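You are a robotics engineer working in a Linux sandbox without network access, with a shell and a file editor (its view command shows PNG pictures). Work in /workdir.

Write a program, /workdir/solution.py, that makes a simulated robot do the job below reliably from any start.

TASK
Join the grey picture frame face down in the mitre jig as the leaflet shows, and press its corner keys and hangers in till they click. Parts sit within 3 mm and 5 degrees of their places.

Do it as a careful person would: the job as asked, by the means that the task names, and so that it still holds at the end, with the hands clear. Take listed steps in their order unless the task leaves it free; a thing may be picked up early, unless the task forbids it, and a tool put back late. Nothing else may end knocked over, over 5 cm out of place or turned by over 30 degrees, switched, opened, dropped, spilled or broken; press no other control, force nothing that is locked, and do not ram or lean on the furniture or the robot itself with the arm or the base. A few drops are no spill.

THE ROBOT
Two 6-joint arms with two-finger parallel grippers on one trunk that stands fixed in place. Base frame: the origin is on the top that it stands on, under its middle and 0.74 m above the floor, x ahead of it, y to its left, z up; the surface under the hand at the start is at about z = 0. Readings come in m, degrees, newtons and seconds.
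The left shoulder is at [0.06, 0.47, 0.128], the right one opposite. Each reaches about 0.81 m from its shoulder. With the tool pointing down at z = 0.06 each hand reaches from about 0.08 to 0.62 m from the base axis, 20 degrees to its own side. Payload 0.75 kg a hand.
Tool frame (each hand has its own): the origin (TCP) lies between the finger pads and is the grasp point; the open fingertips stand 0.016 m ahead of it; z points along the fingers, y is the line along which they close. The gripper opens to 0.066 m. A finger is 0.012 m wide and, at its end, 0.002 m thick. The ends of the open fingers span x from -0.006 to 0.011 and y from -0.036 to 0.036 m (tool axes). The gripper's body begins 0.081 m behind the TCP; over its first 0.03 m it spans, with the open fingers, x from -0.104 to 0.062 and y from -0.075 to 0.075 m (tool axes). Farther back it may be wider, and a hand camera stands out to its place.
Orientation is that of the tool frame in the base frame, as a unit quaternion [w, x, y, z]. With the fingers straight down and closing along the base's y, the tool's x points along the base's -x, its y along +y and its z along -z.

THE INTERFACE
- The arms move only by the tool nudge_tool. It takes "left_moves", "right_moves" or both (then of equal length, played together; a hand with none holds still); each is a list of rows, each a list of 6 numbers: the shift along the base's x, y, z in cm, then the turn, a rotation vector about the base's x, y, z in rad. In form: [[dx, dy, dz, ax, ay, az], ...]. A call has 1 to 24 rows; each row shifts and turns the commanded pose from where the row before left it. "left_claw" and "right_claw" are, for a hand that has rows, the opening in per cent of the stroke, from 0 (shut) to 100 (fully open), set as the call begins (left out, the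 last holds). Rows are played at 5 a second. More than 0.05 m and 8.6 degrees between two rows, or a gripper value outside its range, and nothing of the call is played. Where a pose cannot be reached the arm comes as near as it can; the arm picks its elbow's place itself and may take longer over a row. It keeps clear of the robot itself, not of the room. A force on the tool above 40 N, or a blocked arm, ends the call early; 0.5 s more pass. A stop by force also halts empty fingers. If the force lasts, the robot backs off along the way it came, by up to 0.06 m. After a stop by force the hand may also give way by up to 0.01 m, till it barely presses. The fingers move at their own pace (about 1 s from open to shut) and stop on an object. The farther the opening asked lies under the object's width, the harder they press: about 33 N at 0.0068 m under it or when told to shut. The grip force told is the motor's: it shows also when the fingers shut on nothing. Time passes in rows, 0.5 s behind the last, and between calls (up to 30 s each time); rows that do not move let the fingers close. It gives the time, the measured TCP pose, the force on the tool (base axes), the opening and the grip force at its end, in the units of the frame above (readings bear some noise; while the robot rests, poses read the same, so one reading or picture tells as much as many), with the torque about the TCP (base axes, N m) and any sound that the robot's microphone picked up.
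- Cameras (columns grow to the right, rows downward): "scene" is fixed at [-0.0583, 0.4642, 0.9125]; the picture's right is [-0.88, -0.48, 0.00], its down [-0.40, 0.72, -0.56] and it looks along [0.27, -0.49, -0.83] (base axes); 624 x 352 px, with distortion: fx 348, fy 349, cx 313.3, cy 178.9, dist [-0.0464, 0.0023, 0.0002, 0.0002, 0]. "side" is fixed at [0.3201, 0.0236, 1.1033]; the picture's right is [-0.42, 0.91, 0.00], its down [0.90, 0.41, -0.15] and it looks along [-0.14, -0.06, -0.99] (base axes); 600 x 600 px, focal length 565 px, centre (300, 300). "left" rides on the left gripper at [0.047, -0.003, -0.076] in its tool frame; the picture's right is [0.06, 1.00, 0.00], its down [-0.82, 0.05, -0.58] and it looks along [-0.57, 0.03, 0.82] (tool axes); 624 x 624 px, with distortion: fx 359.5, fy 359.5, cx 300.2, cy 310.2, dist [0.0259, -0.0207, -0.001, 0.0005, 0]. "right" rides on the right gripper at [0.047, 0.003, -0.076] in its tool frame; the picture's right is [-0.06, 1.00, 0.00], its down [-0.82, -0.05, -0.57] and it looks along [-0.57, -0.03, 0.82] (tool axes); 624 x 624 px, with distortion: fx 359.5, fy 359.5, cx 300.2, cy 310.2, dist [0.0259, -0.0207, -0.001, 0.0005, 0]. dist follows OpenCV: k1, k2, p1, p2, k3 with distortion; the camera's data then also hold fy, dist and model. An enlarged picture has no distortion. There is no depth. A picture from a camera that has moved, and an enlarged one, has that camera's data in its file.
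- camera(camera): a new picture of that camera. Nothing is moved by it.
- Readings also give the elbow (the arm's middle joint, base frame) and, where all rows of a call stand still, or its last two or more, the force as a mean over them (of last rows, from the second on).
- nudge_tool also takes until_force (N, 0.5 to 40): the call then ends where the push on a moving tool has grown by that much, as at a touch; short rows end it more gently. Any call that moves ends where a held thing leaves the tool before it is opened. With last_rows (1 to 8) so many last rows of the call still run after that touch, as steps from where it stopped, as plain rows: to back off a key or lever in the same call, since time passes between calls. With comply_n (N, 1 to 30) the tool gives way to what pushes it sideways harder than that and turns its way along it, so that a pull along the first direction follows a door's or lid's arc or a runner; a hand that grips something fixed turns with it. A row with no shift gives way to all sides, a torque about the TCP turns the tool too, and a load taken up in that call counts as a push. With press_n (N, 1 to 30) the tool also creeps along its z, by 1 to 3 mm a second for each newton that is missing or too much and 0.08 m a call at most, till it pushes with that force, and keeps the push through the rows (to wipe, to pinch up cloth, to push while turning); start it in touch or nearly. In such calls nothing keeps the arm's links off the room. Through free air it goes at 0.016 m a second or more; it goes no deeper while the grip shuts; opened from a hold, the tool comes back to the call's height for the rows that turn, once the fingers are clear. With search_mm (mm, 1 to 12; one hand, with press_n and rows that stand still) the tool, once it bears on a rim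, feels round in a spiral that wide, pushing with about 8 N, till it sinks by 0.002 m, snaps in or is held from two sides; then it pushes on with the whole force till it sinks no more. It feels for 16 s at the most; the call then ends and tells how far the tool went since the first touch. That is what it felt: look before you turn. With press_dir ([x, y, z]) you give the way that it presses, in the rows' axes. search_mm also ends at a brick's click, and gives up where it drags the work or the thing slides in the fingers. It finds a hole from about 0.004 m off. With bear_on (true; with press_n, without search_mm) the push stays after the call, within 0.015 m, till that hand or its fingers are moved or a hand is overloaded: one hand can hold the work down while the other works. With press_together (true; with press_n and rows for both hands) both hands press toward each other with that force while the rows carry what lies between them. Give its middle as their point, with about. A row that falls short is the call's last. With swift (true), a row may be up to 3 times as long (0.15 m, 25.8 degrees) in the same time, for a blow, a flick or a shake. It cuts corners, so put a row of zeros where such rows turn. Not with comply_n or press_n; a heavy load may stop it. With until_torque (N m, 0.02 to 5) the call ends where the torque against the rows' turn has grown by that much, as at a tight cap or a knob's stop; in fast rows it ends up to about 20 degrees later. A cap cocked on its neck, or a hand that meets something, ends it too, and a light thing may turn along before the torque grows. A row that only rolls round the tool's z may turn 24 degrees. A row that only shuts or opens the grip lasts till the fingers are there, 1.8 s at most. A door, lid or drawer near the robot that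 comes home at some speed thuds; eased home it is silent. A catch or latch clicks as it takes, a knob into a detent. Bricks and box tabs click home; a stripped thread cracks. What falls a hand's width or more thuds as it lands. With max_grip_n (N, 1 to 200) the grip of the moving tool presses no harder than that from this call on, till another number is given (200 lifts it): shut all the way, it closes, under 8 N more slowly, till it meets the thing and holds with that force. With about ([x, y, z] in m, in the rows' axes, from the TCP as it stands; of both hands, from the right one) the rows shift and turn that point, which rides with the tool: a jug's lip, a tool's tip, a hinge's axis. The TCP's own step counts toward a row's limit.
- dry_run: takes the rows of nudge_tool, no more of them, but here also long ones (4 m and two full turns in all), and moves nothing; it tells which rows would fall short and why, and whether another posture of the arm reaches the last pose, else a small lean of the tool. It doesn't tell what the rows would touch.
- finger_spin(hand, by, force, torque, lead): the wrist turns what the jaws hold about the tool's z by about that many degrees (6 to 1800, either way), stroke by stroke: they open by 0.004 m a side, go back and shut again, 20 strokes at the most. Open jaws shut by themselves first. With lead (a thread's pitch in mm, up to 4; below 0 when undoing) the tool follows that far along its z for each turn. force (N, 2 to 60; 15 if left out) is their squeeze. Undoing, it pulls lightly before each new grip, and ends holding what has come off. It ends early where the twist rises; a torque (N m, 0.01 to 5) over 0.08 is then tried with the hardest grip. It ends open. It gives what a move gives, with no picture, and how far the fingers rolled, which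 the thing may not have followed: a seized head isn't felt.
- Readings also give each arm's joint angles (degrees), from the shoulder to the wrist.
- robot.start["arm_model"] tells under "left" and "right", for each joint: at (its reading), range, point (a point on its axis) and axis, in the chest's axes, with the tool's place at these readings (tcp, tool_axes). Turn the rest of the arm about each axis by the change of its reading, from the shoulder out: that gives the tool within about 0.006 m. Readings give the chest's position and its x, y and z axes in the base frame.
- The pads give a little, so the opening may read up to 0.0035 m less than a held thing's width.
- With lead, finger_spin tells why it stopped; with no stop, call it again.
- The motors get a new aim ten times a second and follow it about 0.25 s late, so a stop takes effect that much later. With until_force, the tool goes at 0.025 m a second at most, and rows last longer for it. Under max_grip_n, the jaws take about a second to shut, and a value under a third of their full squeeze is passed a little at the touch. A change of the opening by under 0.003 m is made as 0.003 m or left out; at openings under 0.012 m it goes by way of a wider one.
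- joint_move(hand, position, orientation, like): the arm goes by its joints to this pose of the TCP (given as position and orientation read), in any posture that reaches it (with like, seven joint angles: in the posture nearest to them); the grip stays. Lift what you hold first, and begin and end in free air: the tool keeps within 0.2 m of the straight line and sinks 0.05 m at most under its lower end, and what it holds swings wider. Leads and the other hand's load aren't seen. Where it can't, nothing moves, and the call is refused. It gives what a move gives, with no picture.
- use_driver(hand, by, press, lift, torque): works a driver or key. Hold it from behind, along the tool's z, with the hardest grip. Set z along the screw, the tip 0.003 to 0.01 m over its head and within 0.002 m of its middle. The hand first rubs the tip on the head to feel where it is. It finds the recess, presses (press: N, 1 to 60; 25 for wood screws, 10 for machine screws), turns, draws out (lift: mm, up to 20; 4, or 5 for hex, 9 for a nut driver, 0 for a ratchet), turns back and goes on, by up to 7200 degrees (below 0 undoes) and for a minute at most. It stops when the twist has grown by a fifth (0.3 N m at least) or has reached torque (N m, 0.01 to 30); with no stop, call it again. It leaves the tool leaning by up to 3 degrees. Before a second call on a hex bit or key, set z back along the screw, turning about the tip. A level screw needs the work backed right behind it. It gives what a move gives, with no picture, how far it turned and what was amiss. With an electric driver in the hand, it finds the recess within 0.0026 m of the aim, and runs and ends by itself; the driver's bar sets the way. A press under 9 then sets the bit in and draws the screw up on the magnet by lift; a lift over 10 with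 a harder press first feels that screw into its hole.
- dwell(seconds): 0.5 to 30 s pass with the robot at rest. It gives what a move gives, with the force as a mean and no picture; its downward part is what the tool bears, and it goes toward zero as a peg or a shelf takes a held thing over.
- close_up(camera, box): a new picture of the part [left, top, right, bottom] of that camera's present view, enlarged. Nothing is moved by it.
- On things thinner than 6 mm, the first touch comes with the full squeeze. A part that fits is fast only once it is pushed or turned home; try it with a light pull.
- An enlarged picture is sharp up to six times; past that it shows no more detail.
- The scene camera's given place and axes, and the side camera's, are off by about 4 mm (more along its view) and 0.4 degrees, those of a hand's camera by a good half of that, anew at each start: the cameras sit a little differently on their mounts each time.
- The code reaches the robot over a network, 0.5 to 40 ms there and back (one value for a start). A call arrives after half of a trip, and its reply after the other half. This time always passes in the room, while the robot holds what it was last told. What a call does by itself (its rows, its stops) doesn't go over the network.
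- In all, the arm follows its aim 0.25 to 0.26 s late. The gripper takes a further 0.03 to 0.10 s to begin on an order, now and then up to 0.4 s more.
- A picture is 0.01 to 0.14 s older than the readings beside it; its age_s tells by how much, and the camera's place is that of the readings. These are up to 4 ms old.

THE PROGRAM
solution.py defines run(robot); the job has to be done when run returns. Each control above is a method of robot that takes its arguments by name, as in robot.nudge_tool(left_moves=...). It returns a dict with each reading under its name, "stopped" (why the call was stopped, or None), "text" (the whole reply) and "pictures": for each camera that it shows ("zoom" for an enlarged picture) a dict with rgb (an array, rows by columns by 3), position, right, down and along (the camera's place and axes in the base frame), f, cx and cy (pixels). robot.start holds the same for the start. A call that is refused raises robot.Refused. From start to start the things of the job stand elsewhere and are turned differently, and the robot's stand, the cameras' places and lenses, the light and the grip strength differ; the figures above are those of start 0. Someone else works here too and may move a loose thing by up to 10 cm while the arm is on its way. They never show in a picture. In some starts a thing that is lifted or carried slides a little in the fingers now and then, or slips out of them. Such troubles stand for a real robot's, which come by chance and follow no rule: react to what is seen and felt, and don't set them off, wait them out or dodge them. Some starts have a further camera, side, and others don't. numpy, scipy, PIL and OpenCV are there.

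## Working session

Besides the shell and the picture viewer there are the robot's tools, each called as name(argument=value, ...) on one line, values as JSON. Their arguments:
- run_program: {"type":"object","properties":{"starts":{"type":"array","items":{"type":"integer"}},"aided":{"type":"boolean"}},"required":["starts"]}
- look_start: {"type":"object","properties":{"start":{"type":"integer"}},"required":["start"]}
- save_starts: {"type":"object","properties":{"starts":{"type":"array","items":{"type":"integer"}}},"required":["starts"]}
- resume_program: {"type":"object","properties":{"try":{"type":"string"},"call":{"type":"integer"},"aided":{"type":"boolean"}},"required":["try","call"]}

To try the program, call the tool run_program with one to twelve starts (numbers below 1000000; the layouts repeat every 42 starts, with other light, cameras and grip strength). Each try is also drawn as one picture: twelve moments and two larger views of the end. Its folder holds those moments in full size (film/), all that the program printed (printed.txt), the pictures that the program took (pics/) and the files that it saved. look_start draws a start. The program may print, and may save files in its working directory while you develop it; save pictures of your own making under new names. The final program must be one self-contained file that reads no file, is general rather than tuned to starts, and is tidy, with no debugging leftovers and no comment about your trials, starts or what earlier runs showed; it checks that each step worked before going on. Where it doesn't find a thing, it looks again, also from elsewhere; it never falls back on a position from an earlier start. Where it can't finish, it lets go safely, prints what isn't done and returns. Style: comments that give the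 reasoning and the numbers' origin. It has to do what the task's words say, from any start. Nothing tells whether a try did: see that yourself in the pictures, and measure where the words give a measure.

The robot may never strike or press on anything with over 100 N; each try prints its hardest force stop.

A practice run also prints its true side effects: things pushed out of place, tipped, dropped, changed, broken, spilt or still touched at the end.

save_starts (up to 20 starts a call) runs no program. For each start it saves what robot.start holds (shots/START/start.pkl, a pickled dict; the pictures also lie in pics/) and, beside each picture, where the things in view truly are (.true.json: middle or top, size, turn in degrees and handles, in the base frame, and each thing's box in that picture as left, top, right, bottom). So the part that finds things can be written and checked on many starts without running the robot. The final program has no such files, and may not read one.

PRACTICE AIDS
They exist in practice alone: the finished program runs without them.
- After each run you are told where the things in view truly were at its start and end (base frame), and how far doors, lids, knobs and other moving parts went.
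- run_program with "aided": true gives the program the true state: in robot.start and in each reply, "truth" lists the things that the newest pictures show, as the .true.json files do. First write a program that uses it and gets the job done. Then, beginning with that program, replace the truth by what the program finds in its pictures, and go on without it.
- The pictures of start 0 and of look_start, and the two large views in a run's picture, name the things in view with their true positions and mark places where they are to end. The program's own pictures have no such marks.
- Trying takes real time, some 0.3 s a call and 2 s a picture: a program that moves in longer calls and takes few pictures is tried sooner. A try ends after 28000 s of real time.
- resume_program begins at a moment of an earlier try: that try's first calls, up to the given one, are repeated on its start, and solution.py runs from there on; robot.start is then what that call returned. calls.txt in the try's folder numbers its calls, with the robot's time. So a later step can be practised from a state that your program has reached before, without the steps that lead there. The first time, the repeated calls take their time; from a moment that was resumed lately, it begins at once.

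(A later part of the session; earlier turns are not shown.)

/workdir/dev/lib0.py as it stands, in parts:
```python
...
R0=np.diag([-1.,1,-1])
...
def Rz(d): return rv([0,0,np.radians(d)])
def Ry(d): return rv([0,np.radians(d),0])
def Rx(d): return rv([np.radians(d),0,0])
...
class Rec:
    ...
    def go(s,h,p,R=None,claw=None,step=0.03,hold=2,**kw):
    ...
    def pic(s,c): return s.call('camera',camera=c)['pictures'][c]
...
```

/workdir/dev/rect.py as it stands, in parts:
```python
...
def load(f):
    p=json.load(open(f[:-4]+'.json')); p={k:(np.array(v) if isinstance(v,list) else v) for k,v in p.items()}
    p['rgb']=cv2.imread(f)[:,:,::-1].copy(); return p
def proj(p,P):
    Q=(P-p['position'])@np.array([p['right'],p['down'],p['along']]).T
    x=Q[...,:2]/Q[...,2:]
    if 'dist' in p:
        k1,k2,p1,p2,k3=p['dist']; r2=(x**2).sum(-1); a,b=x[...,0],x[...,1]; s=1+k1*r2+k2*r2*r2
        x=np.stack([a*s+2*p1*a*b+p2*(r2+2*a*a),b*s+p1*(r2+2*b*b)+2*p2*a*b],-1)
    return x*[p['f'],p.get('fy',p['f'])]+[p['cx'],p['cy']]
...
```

View /workdir/dev/m.png

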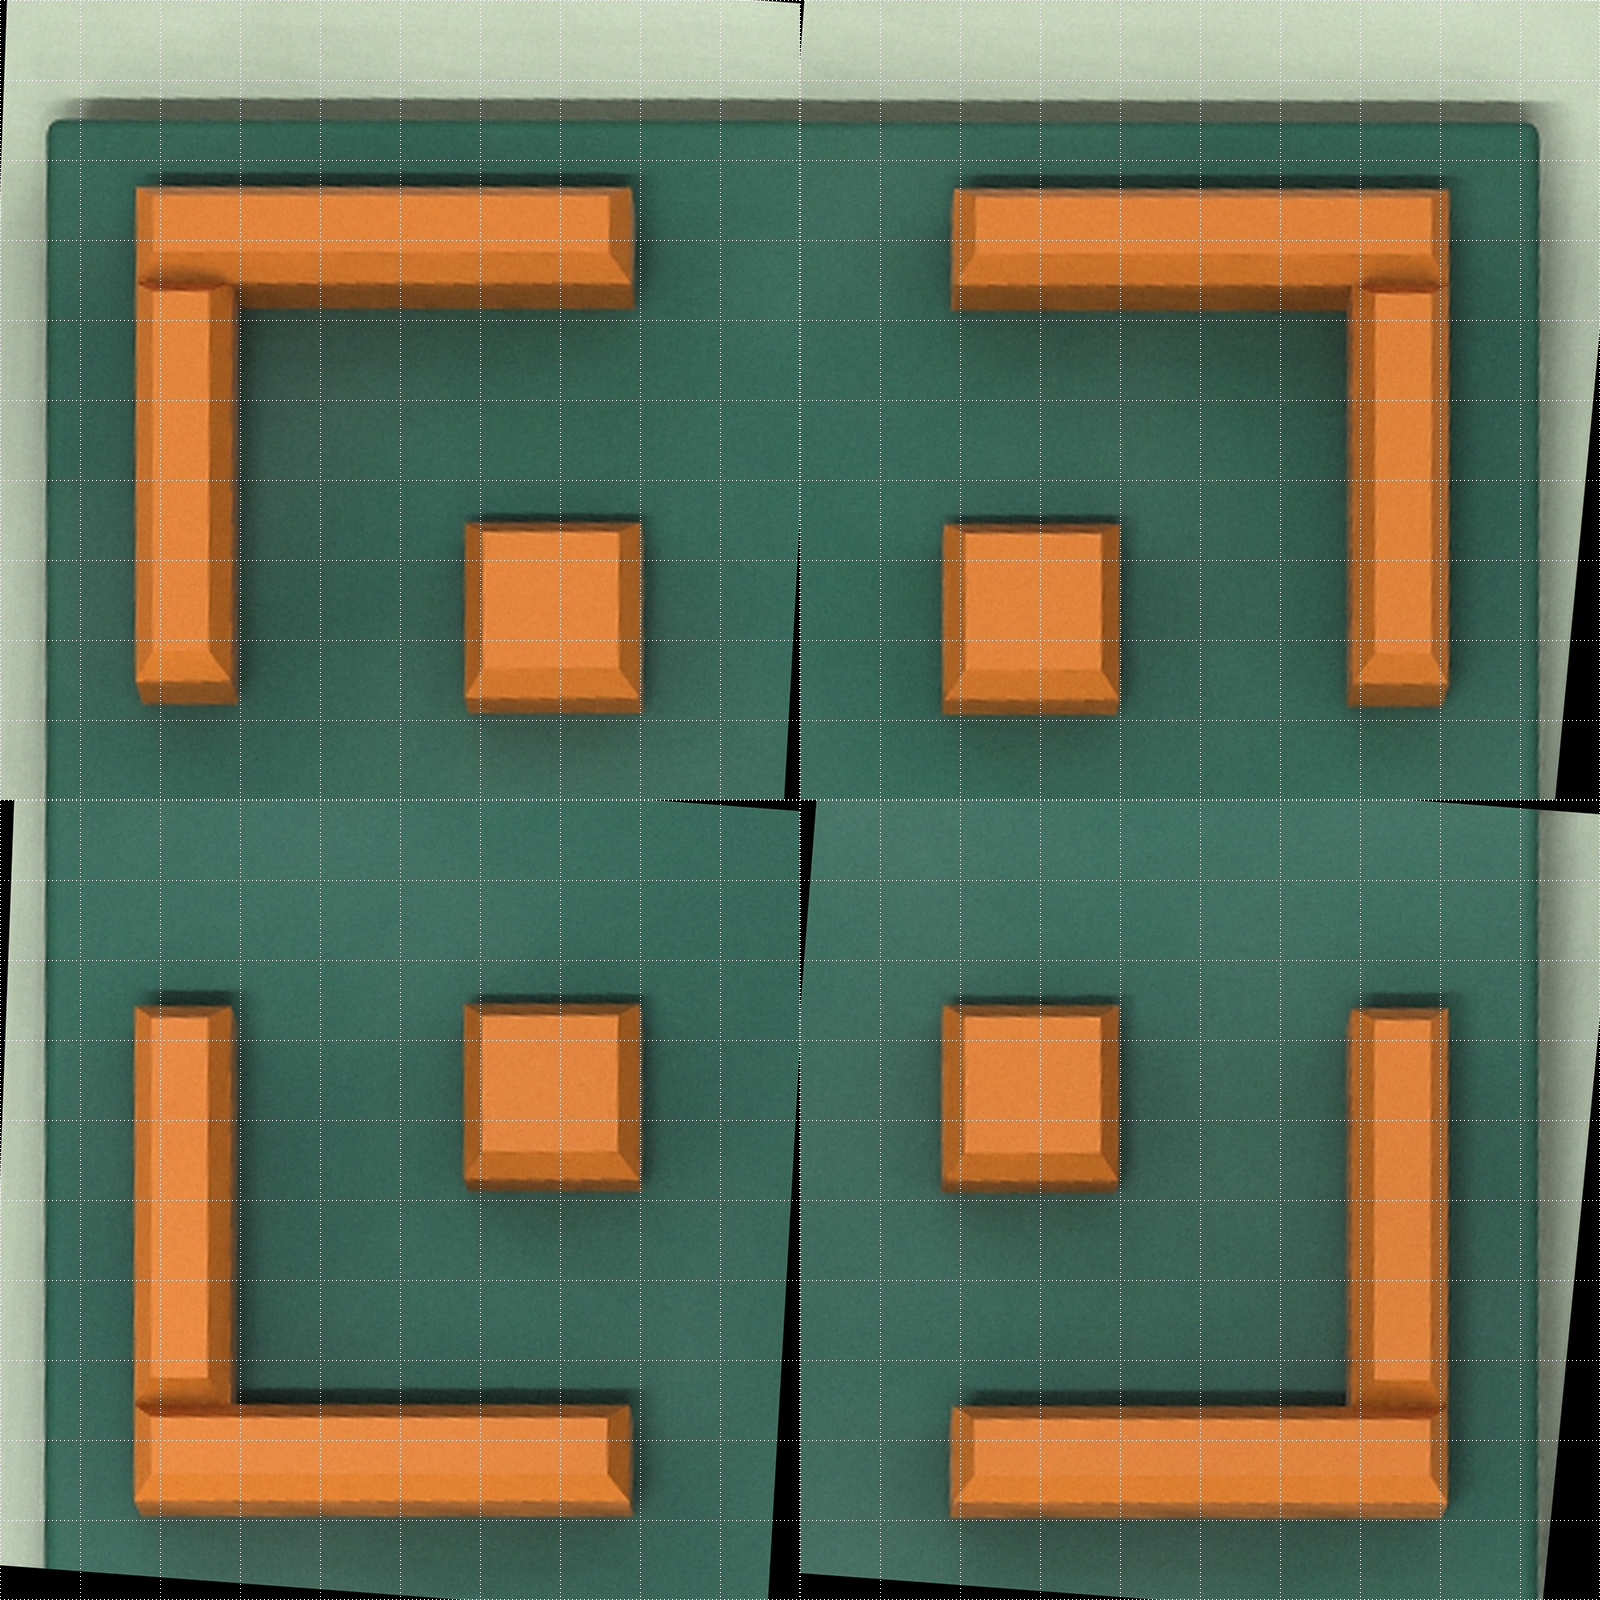

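View /workdir/dev/m2.png

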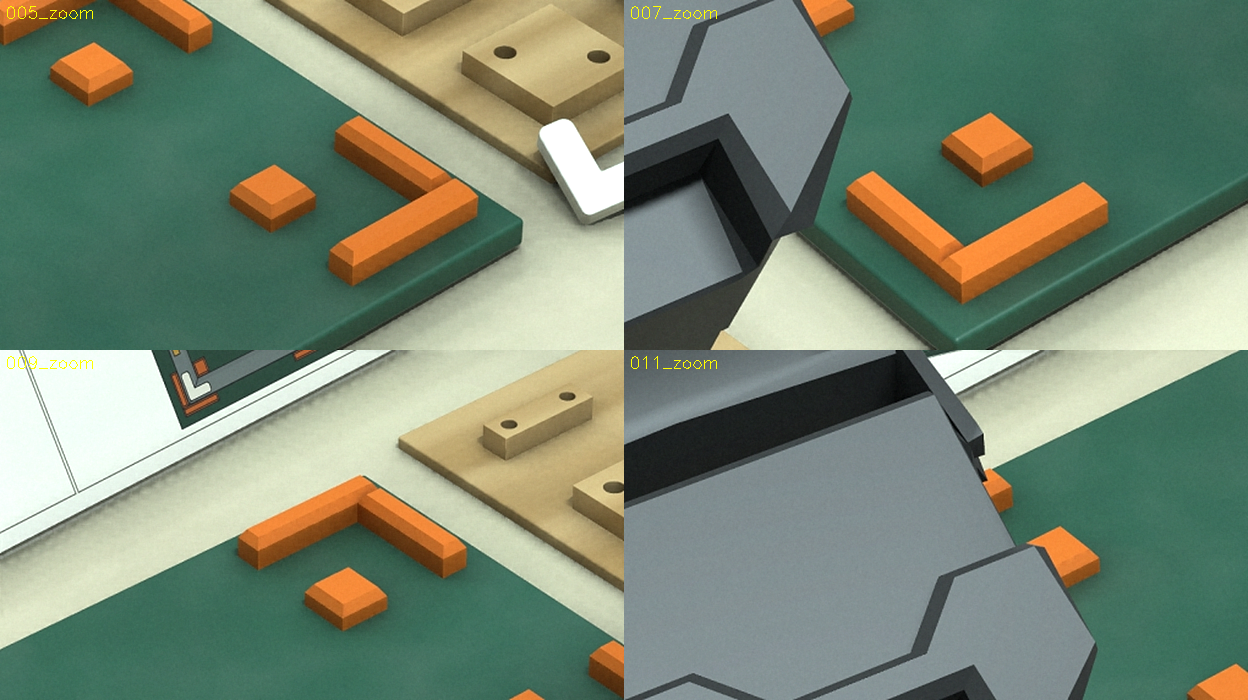

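```bash
cd /workdir; mkdir -p src; cat > src/10_geometry.py <<'E'
import itertools

import cv2
import numpy as np
from scipy.spatial import ConvexHull
from scipy.spatial.transform import Rotation

MM = 1e-3
DEG = np.pi / 180
X, Y, Z = np.eye(3)


# ----------------------------------------------------------------------------- rigid motions
# A pose is a 4 x 4 matrix. A small change of it is (shift, rotation vector) in its own frame.

def unit(v):
    return v / np.linalg.norm(v, axis=-1, keepdims=True)


def rot(vector):
    return cv2.Rodrigues(np.asarray(vector, float))[0]


def rotvec(matrix):
    return Rotation.from_matrix(matrix[:3, :3]).as_rotvec()


def angle(matrix):
    return np.arccos(np.clip((np.trace(matrix[:3, :3]) - 1) / 2, -1, 1))


def pose(position=(0, 0, 0), rotation=np.eye(3)):
    T = np.eye(4)
    T[:3, :3], T[:3, 3] = rotation, position
    return T


def inv(T):
    return pose(-T[:3, :3].T @ T[:3, 3], T[:3, :3].T)


def apply(T, points):
    return np.asarray(points) @ T[:3, :3].T + T[:3, 3]


def shifted(T, shift):
    return pose(T[:3, 3] + shift, T[:3, :3])


def motion(change):
    return pose(change[:3], rot(change[3:]))


def difference(T, reference):
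    """The change that takes reference to T."""
    D = inv(reference) @ T
    return np.r_[D[:3, 3], rotvec(D)]


def skew(v):
    return np.array([[0, -v[2], v[1]], [v[2], 0, -v[0]], [-v[1], v[0], 0]])


def adjoint(T):
    """Carries a small change from T's own frame to the frame that T is given in."""
    R = T[:3, :3]
    return np.block([[R, skew(T[:3, 3]) @ R], [np.zeros((3, 3)), R]])


def spread(shift, turn, frame=np.eye(4)):
    """Covariance of a pose that is unsure by so much along and about the axes of frame."""
    A = adjoint(frame) * np.r_[np.ones(3) * shift, np.ones(3) * turn]
    return A @ A.T
E
cat > src/20_shapes.py <<'E'


# ----------------------------------------------------------------------------- shapes

class Shape:
    """A union of convex solids, with points strung along its edges for matching to pictures."""

    def __init__(self, solids, spacing, holes=()):
        self.solids = [np.asarray(s, float) * MM for s in solids]
        planes, rows = [], []
        for index, corners in enumerate(self.solids):
            hull = ConvexHull(corners)
            planes.append(np.unique(hull.equations.round(7), axis=0))
            for i, j in ((i, j) for i, near in enumerate(hull.neighbors) for j in near if i < j):
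                n1, n2 = hull.equations[[i, j], :3]
                if n1 @ n2 < 0.9999:
                    a, b = corners[np.intersect1d(hull.simplices[i], hull.simplices[j])]
                    count = max(1, round(np.linalg.norm(b - a) / (spacing * MM)))
                    rows += [[*(a + (b - a) * (k + 0.5) / count), *unit(b - a), *n1, *n2, index]
                             for k in range(count)]
        self.planes = np.vstack(planes)
        self.first = np.cumsum([0] + [len(p) for p in planes[:-1]])
        rows = np.array(rows)
        rows = rows[self._real_edges(rows)]
        for (x, y, z), radius in holes:
            rims = [[(x + radius * np.cos(a)) * MM, (y + radius * np.sin(a)) * MM, z * MM,
                     -np.sin(a), np.cos(a), 0, *Z, *Z, -1] for a in np.arange(20) * np.pi / 10]
            rows = np.vstack([rows, rims])
        self.points, self.tangents, self.n1, self.n2 = np.split(rows[:, :12], 4, axis=1)
        self.solid = rows[:, 12].astype(int)
        # The facets that stand for a round surface show only where they form the outline.
        self.smooth = ((self.n1 * self.n2).sum(1) > np.cos(25 * DEG)) & (self.solid >= 0)

    def _real_edges(self, rows):
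        """Drops edge points buried in another solid, and seams where two solids lie flush."""
        points, tangents, n1, n2 = np.split(rows[:, :12], 4, axis=1)
        keep = self.distance(points) > -0.01 * MM
        for own, other in ((n1, n2), (n2, n1)):
            onward = np.cross(tangents, own)
            beyond = points + 0.3 * MM * onward * np.sign((onward * other).sum(1))[:, None]
            keep &= ~((self.distance(beyond - 0.01 * MM * own) < 0)
                      & (self.distance(beyond + 0.01 * MM * own) > 0))
        twice = np.unique(points.round(5), axis=0, return_index=True)[1]
        return keep & np.isin(np.arange(len(rows)), twice)

    def distance(self, points):
        """Signed distance from the surface; beside an edge it errs on the near side."""
        heights = points @ self.planes[:, :3].T + self.planes[:, 3]
        return np.maximum.reduceat(heights, self.first, axis=-1).min(-1)

    def hides(self, eye, points, margin=-0.05 * MM):
        """Which points have the shape, grown by margin, between themselves and the eye."""
        height = self.planes[:, :3] @ eye + self.planes[:, 3] - margin
        slope = (points - eye) @ self.planes[:, :3].T + 1e-12
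        crossing = -height / slope
        enter = np.maximum.reduceat(np.where(slope < 0, crossing, 0), self.first, axis=1)
        leave = np.minimum.reduceat(np.where(slope > 0, crossing, 1), self.first, axis=1)
        return (np.maximum(enter, 0) < np.minimum(leave, 1)).any(1)


def box(x, y, z):
    return list(itertools.product(x, y, z))


def prism(outline, z):
    return [(x, y, h) for x, y in outline for h in z]


def turned(x, y, profile):
    """A round solid about a vertical line; profile lists (radius, z)."""
    return [(x + r * np.cos(a), y + r * np.sin(a), z)
            for r, z in profile for a in np.arange(16) * np.pi / 8]
E
cat > src/30_vision.py <<'E'


# ----------------------------------------------------------------------------- pictures

class View:
    """A picture, freed of lens distortion."""

    def __init__(self, picture):
        rgb = picture["rgb"]
        self.f = picture["f"]
        self.centre = np.array([picture["cx"], picture["cy"]]) - 0.5
        self.valid = np.ones(rgb.shape[:2], np.uint8)
        if "dist" in picture:
            given, wanted = (np.array([[self.f, 0, self.centre[0]], [0, fy, self.centre[1]], [0, 0, 1]])
                             for fy in (picture["fy"], self.f))
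            maps = cv2.initUndistortRectifyMap(given, np.asarray(picture["dist"]), None, wanted,
                                               rgb.shape[1::-1], cv2.CV_32FC1)
            rgb = cv2.remap(rgb, *maps, cv2.INTER_CUBIC, borderMode=cv2.BORDER_REPLICATE)
            self.valid = cv2.remap(self.valid, *maps, cv2.INTER_NEAREST)
        self.rgb = rgb
        axes = np.array([picture["right"], picture["down"], picture["along"]]).T
        self.pose = pose(picture["position"], Rotation.from_matrix(axes).as_matrix())
        # In logarithms a shadow only shifts the brightness, and a colour cast only the two hues.
        r, g, b = cv2.split(np.log(cv2.GaussianBlur(rgb.astype(np.float32), (0, 0), 0.7) + 8))
        self.tones = cv2.merge([(r + g + b) / 3, cv2.GaussianBlur(r - g, (0, 0), 0.7),
                                cv2.GaussianBlur(g - b, (0, 0), 0.7)])

    def project(self, points):
        """Pixels of points given in the camera's frame."""
        return points[..., :2] / np.maximum(points[..., 2:], 1e-3) * self.f + self.centre

    def rays(self, pixels):
        flat = (np.asarray(pixels, float) - self.centre) / self.f
        return np.concatenate([flat, np.ones_like(flat[..., :1])], -1)

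    def shows(self, pixels):
        return sample(self.valid, pixels[:, None], cv2.INTER_NEAREST)[:, 0] > 0


def sample(image, pixels, how=cv2.INTER_LINEAR, border=cv2.BORDER_CONSTANT):
    return cv2.remap(image, pixels.astype(np.float32), None, how, borderMode=border)


def visible_edges(view, shape, T, covers=(), outline=False):
    """The edge points of shape, at T in the camera's frame, that the picture should show.

    Gives their numbers, their pixels, and the edges' normals in the picture, pointing outward."""
    eye = inv(T)[:3, 3]
    sight = unit(eye - shape.points)
    f1, f2 = (sight * shape.n1).sum(1), (sight * shape.n2).sum(1)
    rim = f1 * f2 < 0
    index = np.flatnonzero((np.maximum(f1, f2) > 0.02) & (rim | ~(shape.smooth | outline)))
    if len(index):
        points = apply(T, shape.points[index])
        index = index[(points[:, 2] > 0.02) & view.shows(view.project(points))]
    if len(index):
        index = index[~shape.hides(eye, shape.points[index])]
    for other, place in covers:
        if len(index):
            relative = inv(place) @ T
            index = index[~other.hides(apply(relative, eye), apply(relative, shape.points[index]))]
    across = unit(np.cross(shape.tangents[index], sight[index]))
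    across *= np.where((across * (shape.n1 + shape.n2)[index]).sum(1) < 0, -1, 1)[:, None]
    if outline and len(index):
        beside = shape.points[index] + 0.4 * MM * across
        free = ~shape.hides(eye, eye + 2 * (beside - eye))
        index, across = index[free], across[free]
    pixels, ahead, outside = (view.project(apply(T, shape.points[index] + 1e-5 * step))
                              for step in (0, shape.tangents[index], across))
    normals = unit((ahead - pixels)[:, ::-1] * [1, -1] + 1e-12)
    normals *= np.where((normals * (outside - pixels)).sum(1) < 0, -1, 1)[:, None]
    return index, pixels, normals


def edge_candidates(view, pixels, normals, reach, mask):
    """Offsets and weights of the picture's edges along each normal.

    With a mask, only steps from inside it to outside it count."""
    steps = np.arange(-reach - 1, reach + 2, dtype=float)
    line = pixels[:, None] + steps[:, None] * normals[:, None]
    sideways = (normals[:, ::-1] * [1, -1])[:, None]
    image = view.tones if mask is None else mask
    profile = sum(sample(image, line + s * sideways, border=cv2.BORDER_REPLICATE)
                  for s in (-1.5, 0, 1.5)) / 3
    slope = np.gradient(profile, axis=1)
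    if mask is None:
        # Hue counts double: shadows have none. 0.012 a pixel is about three times the grain.
        strength = np.sqrt((slope ** 2) @ np.float32([1, 4, 4])) / 0.012
    else:
        strength = np.maximum(-slope, 0) / 0.02
    before, here, after = strength[:, :-2], strength[:, 1:-1], strength[:, 2:]
    peak = (here > before) & (here >= after) & (here > 1)
    peak &= sample(view.valid, line[:, 1:-1], cv2.INTER_NEAREST) > 0
    offsets = steps[1:-1] + 0.5 * (after - before) / np.maximum(2 * here - before - after, 1e-6) * peak
    weights = peak * here ** 2 / (here ** 2 + 9)
    best = np.argsort(-weights, axis=1)[:, :6]
    return np.take_along_axis(offsets, best, 1), np.take_along_axis(weights, best, 1)


class Fit:
    """A shape's pose in the camera's frame, its covariance, and how well the edges agree."""

    def __init__(self, T, cov, score=0.0, count=0, info=np.zeros((6, 6))):
        self.T, self.cov, self.score, self.count, self.info = T, cov, score, count, info


def fit_edges(view, shape, prior, cov, widths=(4, 2, 1), covers=(), mask=None, start=None):
    """Moves shape from its prior pose onto the picture's edges, in ever narrower bands (pixels)."""
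    T, stiffness = prior if start is None else start, np.linalg.inv(cov)
    for width in widths:
        index, pixels, normals = visible_edges(view, shape, T, covers, mask is not None)
        if len(index) < 8:
            return Fit(T, cov)
        offsets, weights = edge_candidates(view, pixels, normals, int(3 * width + 2), mask)
        points = shape.points[index]
        inside = apply(T, points)
        pull = np.c_[normals, -(normals * inside[:, :2]).sum(1) / inside[:, 2]] * view.f / inside[:, 2:]
        pull = pull @ T[:3, :3]
        J = np.c_[pull, np.cross(points, pull)]
        # Neighbouring points err alike, so all of them count as some sixty independent ones.
        trust = min(1, 60 / len(index)) / (0.25 + 0.1 * width ** 2)
        away, change = difference(T, prior), np.zeros(6)
        for _ in range(6):
            match = weights * np.exp(-0.5 * ((offsets - (J @ change)[:, None]) / width) ** 2)
            total = match.sum(1) + 1e-9
            goal = (match * offsets).sum(1) / total
            weighted = J.T * (trust * total / (total + 0.15))
            info = weighted @ J
            change = np.linalg.solve(info + stiffness, weighted @ goal - stiffness @ away)
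        T = T @ motion(change)
    return Fit(T, np.linalg.inv(info + stiffness), match.max(1).mean(), len(index), info)
E
cat > dev/dbg.py <<'E'
import json,cv2,numpy as np,glob,os
def loadpic(f):
    p=json.load(open(f[:-4]+'.json')); p={k:(np.array(v) if isinstance(v,list) else v) for k,v in p.items()}
    p['rgb']=cv2.imread(f)[:,:,::-1].copy(); return p
def source(upto=99):
    return ''.join(open(f).read() for f in sorted(glob.glob('/workdir/src/*.py')) if int(os.path.basename(f)[:2])<=upto)
def draw(ns,view,items,sc=1,crop=None,gain=1.3,text=''):
    im=np.clip(view.rgb[:,:,::-1]*gain,0,255).astype('u1')
    x0,y0=0,0
    if crop is not None:
        x0,y0,x1,y1=[int(c) for c in crop]; im=cv2.copyMakeBorder(im,400,400,400,400,0)[y0+400:y1+400,x0+400:x1+400]
    im=cv2.resize(im,None,fx=sc,fy=sc,interpolation=cv2.INTER_CUBIC)
    cols=[(0,0,255),(255,0,255),(255,255,0),(0,255,0),(0,255,255),(255,0,0)]
    for k,it in enumerate(items):
        shape,T=it[:2]; cov=it[2] if len(it)>2 else ()
        idx,px,n=ns['visible_edges'](view,shape,T,cov)
        for u in (px-[x0,y0]+0.5)*sc-0.5: cv2.circle(im,(int(round(u[0]*16)),int(round(u[1]*16))),10,cols[k%6],-1,cv2.LINE_AA,4)
    if text: cv2.putText(im,text,(4,16),0,0.5,(0,255,255),1)
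    return im
def sheet(ims,n,out='/workdir/dev/m.png'):
    H=max(i.shape[0] for i in ims);W=max(i.shape[1] for i in ims)
    ims=[cv2.copyMakeBorder(i,0,H-i.shape[0],0,W-i.shape[1],0) for i in ims]
    while len(ims)%n: ims.append(ims[0]*0)
    cv2.imwrite(out,np.vstack([np.hstack(ims[i:i+n]) for i in range(0,len(ims),n)]))
E
cat > dev/t_jig.py <<'E'
import sys; sys.path.insert(0,'/workdir/dev')
from dbg import *
exec(source(30)); np.set_printoptions(precision=2,suppress=True,linewidth=170)
def jig(p,plate=True):
    def stop(x,y,top):
        x,y=sorted(x),sorted(y); c=p['c']
        return box(x,y,(p['z0'],top-p['ch']))+box((x[0]+c,x[1]-c),(y[0]+c,y[1]-c),(top,))
    S=[]
    for a,b in itertools.product((1,-1),(1,-1)):
        g,w,l,h,s=p['g'],p['w'],p['l'],p['h'],p['s']
        S.append(stop((a*(90+g),a*(90+g+w)),(b*(120+g-l),b*(120+g+w)),p['zf']))
        S.append(stop((a*(90+g-l),a*(90+g)),(b*(120+g),b*(120+g+w)),p['zf']))
        S.append(stop((a*(62-h-s),a*(62-h)),(b*(92-h-s),b*(92-h)),p['zb']))
    if plate: S.append(box((-115,115),(-145,145),(0,p['z0'])))
    return Shape(S,3)
P=dict(c=2.5,ch=5,z0=12,g=0.5,w=12,l=50,h=0.5,s=22,zf=27,zb=23)
if __name__=='__main__':
  import time,pickle
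  d='/workdir/runs/006_start1/pics/'
  J=pose((0.29,0.07,0)); O=jig(P,False); F=jig(P); ims=[]; out=[]
  for n in('013','016','018','020','022','025','027','031','033','045','116'):
    v=View(loadpic(d+n+'_left.png')); T0=inv(v.pose)@J
    v.valid[cv2.dilate((v.tones[...,0]<np.log(33)).astype('u1'),np.ones((7,7)))>0]=0
    mask=cv2.GaussianBlur(((v.tones[...,1]>0.35)).astype('f4'),(0,0),1.5)
    cov=spread(0.01,4*DEG,inv(T0)@pose((0,0,0.09)))
    t=time.time()
    f=fit_edges(v,O,T0,cov,(20,20,10,5,3,2),mask=mask); f=fit_edges(v,F,T0,cov,(2,1,1),start=f.T)
    C=J@inv(f.T); e=C@pose((0,0,.09))@inv(v.pose@pose((0,0,.09)))
    print(n,round(f.score,2),f.count,'cam err',(C[:3,3]-v.pose[:3,3])/MM,'tcp err',(apply(C,[0,0,.09])-apply(v.pose,[0,0,.09]))/MM,rotvec(e)/DEG,round(time.time()-t,2))
    ims.append(draw(globals(),v,[(F,f.T)],text=n)); out.append((v,f.T))
  sheet(ims[:6],3)
  for n in ('004','005','006','007','008','009','010','011'):
    v=View(loadpic(d+n+'_zoom.png')); T0=inv(v.pose)@J
    mask=cv2.GaussianBlur(((v.tones[...,1]>0.35)).astype('f4'),(0,0),1.5)
    cov=spread(0.008,.6*DEG,inv(T0))
    f=fit_edges(v,O,T0,cov,(20,20,10,5,3,2),mask=mask); f=fit_edges(v,F,T0,cov,(2,1,1),start=f.T); print(n,f.score,difference(f.T,T0)*1e3); out.append((v,f.T))
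  pickle.dump([(vars(v),T) for v,T in out],open('/workdir/dev/jigviews.pkl','wb'))
E
python3 dev/t_jig.py
```

```text
013 0.64 999 cam err [4.12 5.96 9.76] tcp err [0.01 2.74 9.75] [-2.06  2.62 -0.44] 0.03
016 0.73 675 cam err [-3.39  4.59  8.1 ] tcp err [-6.68  2.86  5.82] [-1.34  2.51  0.02] 0.02
018 0.59 557 cam err [-5.42  2.16  8.1 ] tcp err [-8.46  1.44  6.01] [-0.77  2.32  0.33] 0.02
020 0.74 298 cam err [-5.79  1.73  5.63] tcp err [-7.66  1.05  4.31] [-0.85  1.43  0.47] 0.01
022 0.64 565 cam err [-4.4   1.79  6.79] tcp err [-7.2   1.49  4.88] [-0.72  2.11  0.73] 0.02
025 0.71 813 cam err [-0.13  7.19  4.37] tcp err [-1.94  5.76  5.37] [-1.13  1.75  0.46] 0.02
027 0.74 256 cam err [1.72 8.74 5.15] tcp err [-0.7   7.11  6.31] [-1.28  2.04  0.2 ] 0.01
031 0.71 336 cam err [ 0.68 -1.39  7.17] tcp err [-2.14 -3.3   5.93] [-1.49  2.12  0.14] 0.01
033 0.7 267 cam err [-5.53  1.92  5.74] tcp err [-7.6   1.18  4.31] [-0.9   1.56  0.49] 0.01
045 0.72 325 cam err [-5.5   2.06  5.7 ] tcp err [-7.59  1.16  4.24] [-0.99  1.58  0.45] 0.01
116 0.73 324 cam err [-5.42  2.16  5.83] tcp err [-7.56  1.25  4.33] [-1.    1.63  0.43] 0.01
004 0.6869828376535988 [ -4.14   1.48  -0.07   6.3  -12.15  -0.42]
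005 0.643706467440044 [-9.12 -9.61 -6.35  9.11 -6.15 -7.67]
006 0.7185969617464946 [ -4.26   0.76   0.28  -5.27 -12.44  -2.12]
007 0.46455590623744797 [-13.97  -5.    -1.31  -8.39   0.95 -13.81]
008 0.5771068691347674 [-3.81  1.23 -3.74  3.75  8.62 -1.39]
009 0.6262148652131564 [ -6.41 -12.26  -9.4    5.78   3.85  -7.43]
010 0.5963259438941414 [-3.78  1.17 -3.95 -1.28  8.93 -0.47]
011 0.240187192805887 [-13.63  -4.95  -2.67   3.38   5.34 -12.35]
```

View /workdir/dev/m.png

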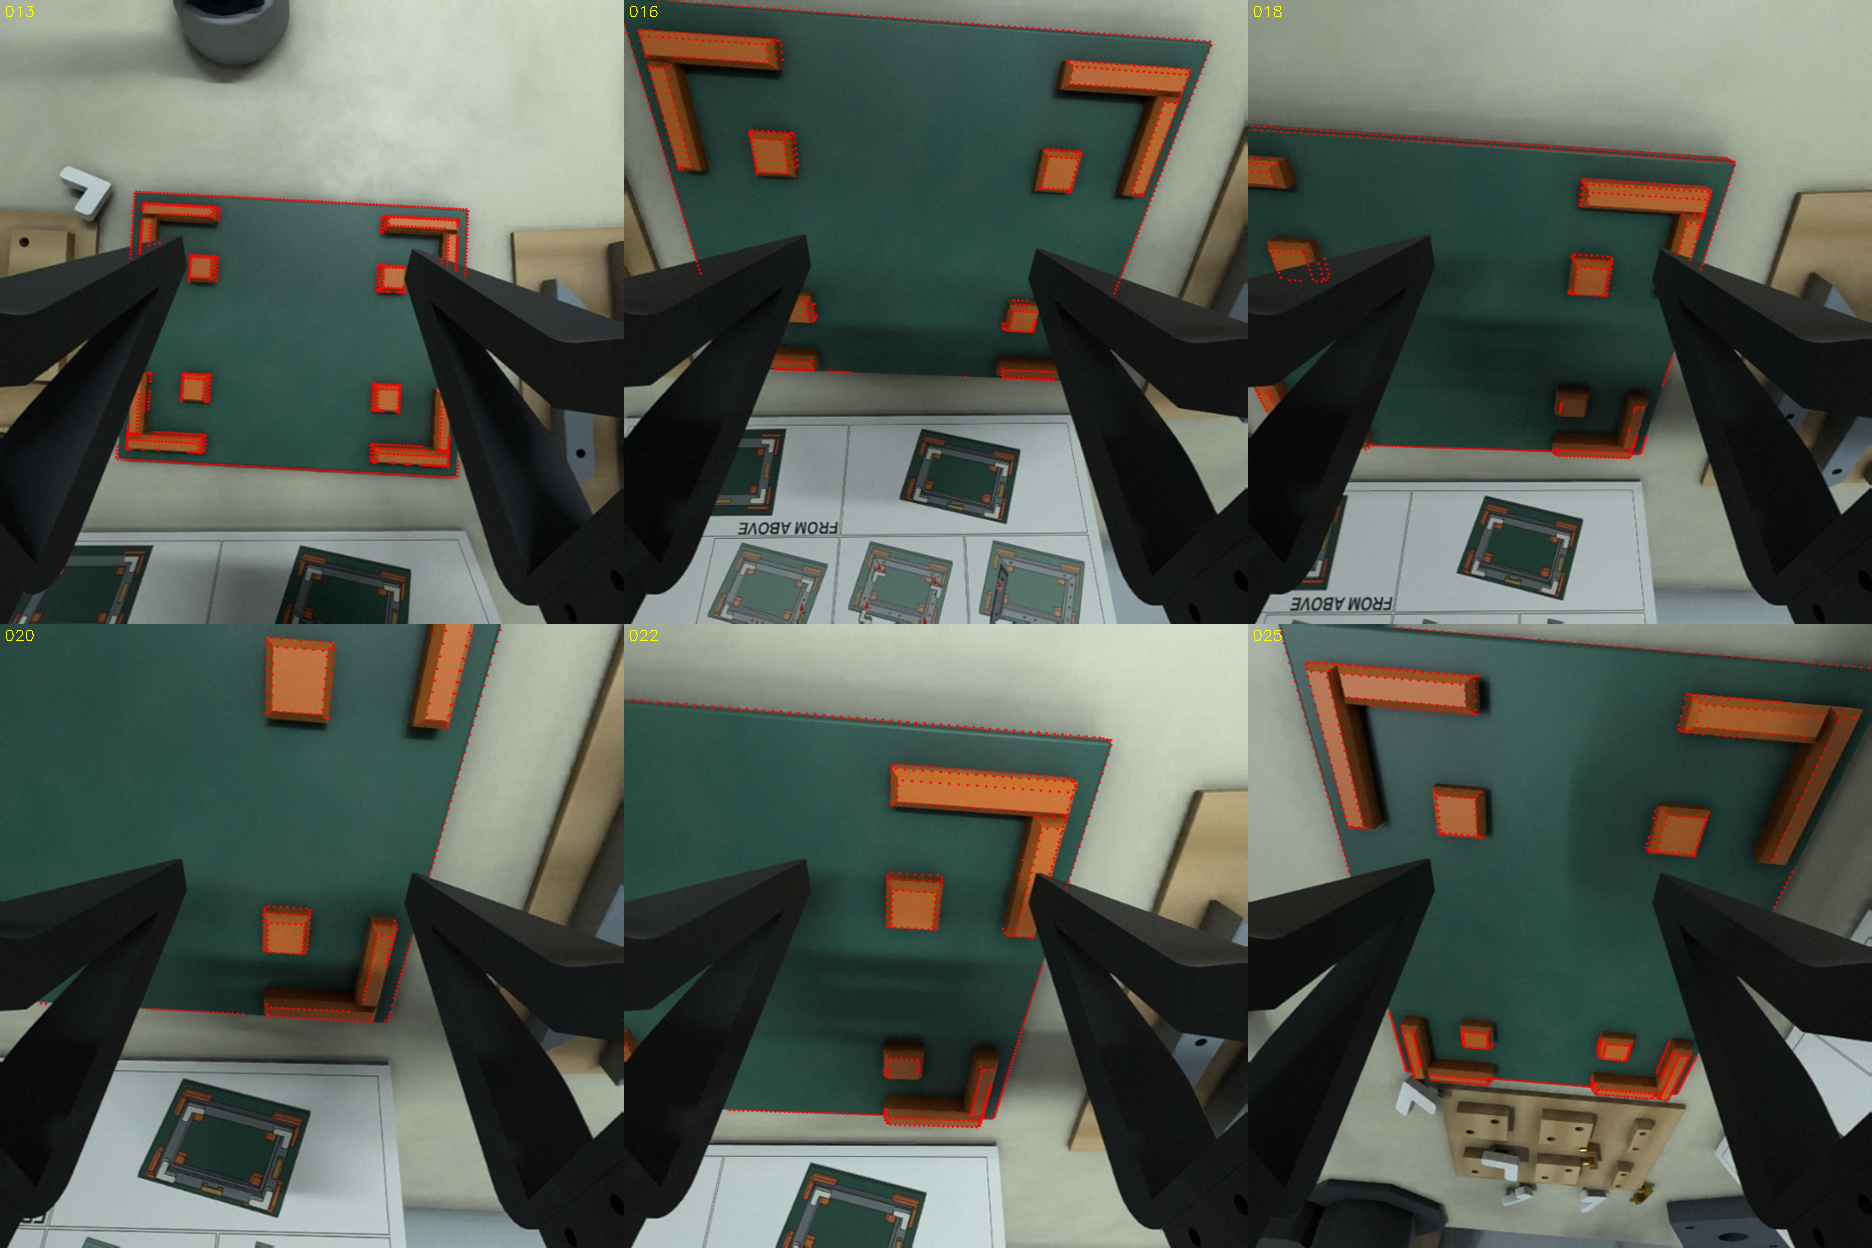

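```bash
cd /workdir; cat > dev/tune.py <<'E'
import numpy as np
def tune(P,score,steps,rounds=3):
    best=score(P); print('start',best)
    for r in range(rounds):
        for k,h in steps.items():
            h=h*(0.6**r)
            xs=np.array([-2,-1,0,1,2])*h; ys=[score({**P,k:P[k]+x}) for x in xs]
            a,b,c=np.polyfit(xs,ys,2); x=np.clip(-b/2/a,-2*h,2*h) if a<0 else xs[np.argmax(ys)]
            P[k]=round(float(P[k]+x),2)
        print(r,round(score(P),4),P,flush=True)
    return P
E
cat > dev/t_jig2.py <<'E'
from t_jig import *
from tune import tune
import pickle
D=[]
for d,T in pickle.load(open('/workdir/dev/jigviews.pkl','rb')):
    v=View.__new__(View); v.__dict__.update(d); D.append((v,T))
D=D[:8]+D[11:14]+D[15:18]
def score(p):
    F=jig(p,False); s=0
    for v,T in D:
        f=fit_edges(v,F,T,spread(0.01,3*DEG),(1.5,0.8)); s+=f.score
    return s/len(D)
tune(P,score,dict(ch=.6,z0=.6,zb=.6,c=.2,g=.15,w=.15,l=.2,h=.15,s=.15))
E
cd dev; python3 t_jig2.py
```

```text
start 0.5903462928693245
0 0.6912 {'c': 2.4, 'ch': 3.8, 'z0': 13.2, 'g': 0.52, 'w': 12.08, 'l': 50.02, 'h': 0.55, 's': 22.09, 'zf': 27, 'zb': 24.2}
1 0.7356 {'c': 2.42, 'ch': 4.27, 'z0': 13.92, 'g': 0.4, 'w': 12.14, 'l': 49.96, 'h': 0.55, 's': 22.17, 'zf': 27, 'zb': 24.26}
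2 0.7565 {'c': 2.49, 'ch': 4.03, 'z0': 13.98, 'g': 0.32, 'w': 12.18, 'l': 49.95, 'h': 0.57, 's': 22.2, 'zf': 27, 'zb': 24.17}
```

```bash
cd /workdir; cat >> dev/lib0.py <<'E'
import cv2,os
def _pic(s,name,r):
    for c,p in r['pictures'].items():
        os.makedirs('my',exist_ok=True)
        cv2.imwrite(f'my/{s.n:04d}_{c}.png',p['rgb'][:,:,::-1],[cv2.IMWRITE_PNG_COMPRESSION,1]); json.dump({k:v for k,v in p.items() if k!='rgb'},open(f'my/{s.n:04d}_{c}.json','w'),default=lambda o:o.tolist())
_w=Rec.w
def w(s,name,kw,r): _w(s,name,kw,r); _pic(s,name,r)
Rec.w=w
E
cat > solution.py <<'E'
import sys; sys.path.insert(0,'/workdir/dev')
from lib0 import *
def run(robot):
    r=Rec(robot); rng=np.random.default_rng(int(robot.start['left_position'][0]*1e4))
    J=np.array([t for t in robot.start['truth'] if t['name']=='mitre jig'][0]['centre'])
    park={'left':[0.25,0.44,0.25],'right':[0.25,-0.44,0.25]}
    for h in park: r.go(h,park[h],R0)
    for h,sg in(('left',1),('right',-1)):
        sh=np.array([0.06,0.47*sg,0.128]); n=0
        while n<22:
            yaw=rng.uniform(-130,130)-sg*45 ; lean=rng.choice([0,0,rng.uniform(-25,45)]); roll=rng.choice([0,0,0,rng.uniform(-20,20)])
            R=Rz(yaw)@Ry(lean)@Rx(roll)@R0
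            p=np.array([rng.uniform(0.2,0.36),J[1]+sg*rng.uniform(-0.03,0.3),rng.uniform(0.06,0.18)])
            wr=p-0.2*R[:,2]
            if np.linalg.norm(wr-sh)>0.58: continue
            cam=p+R@[0.047,0,-0.076]; ax=R@[-0.3,0,0.95]; hit=cam-ax*cam[2]/ax[2]
            if np.abs(hit[:2]-J[:2]).max()>0.16: continue
            pts=p+np.array([[x,y,z] for x in(-.11,.07) for y in(-.075,.075) for z in(-.08,-.2)])@R.T
            if (pts[:,0]>0.43+0.6*pts[:,2]).any() or pts[:,2].min()<0.06: continue
            # turn the way that avoids the wrist's limit
            y0=getattr(r,'yaw'+h,0)
            if abs(yaw-y0)>120: r.go(h,(r.cmd[h][0]+p)/2+[0,0,0.02],Rz((yaw+y0)/2)@R0,step=0.04,hold=0)
            setattr(r,'yaw'+h,yaw)
            q=r.go(h,p,R,step=0.04)
            if 'out of reach' in q['text']: r.cmd[h]=r.pose(h)
            r.pic(h); n+=1
            if n%6==0:
                for d in ([0.006,0,0],[-0.012,0,0],[0,0.008,0],[0,0,0.01]):
                    r.go(h,r.cmd[h][0]+d); r.pic(h)
        r.go(h,r.cmd[h][0]+[0,0,.05],Rz(yaw/2)@R0,hold=0); r.go(h,park[h],R0)
E
```

```text
(no output)
```

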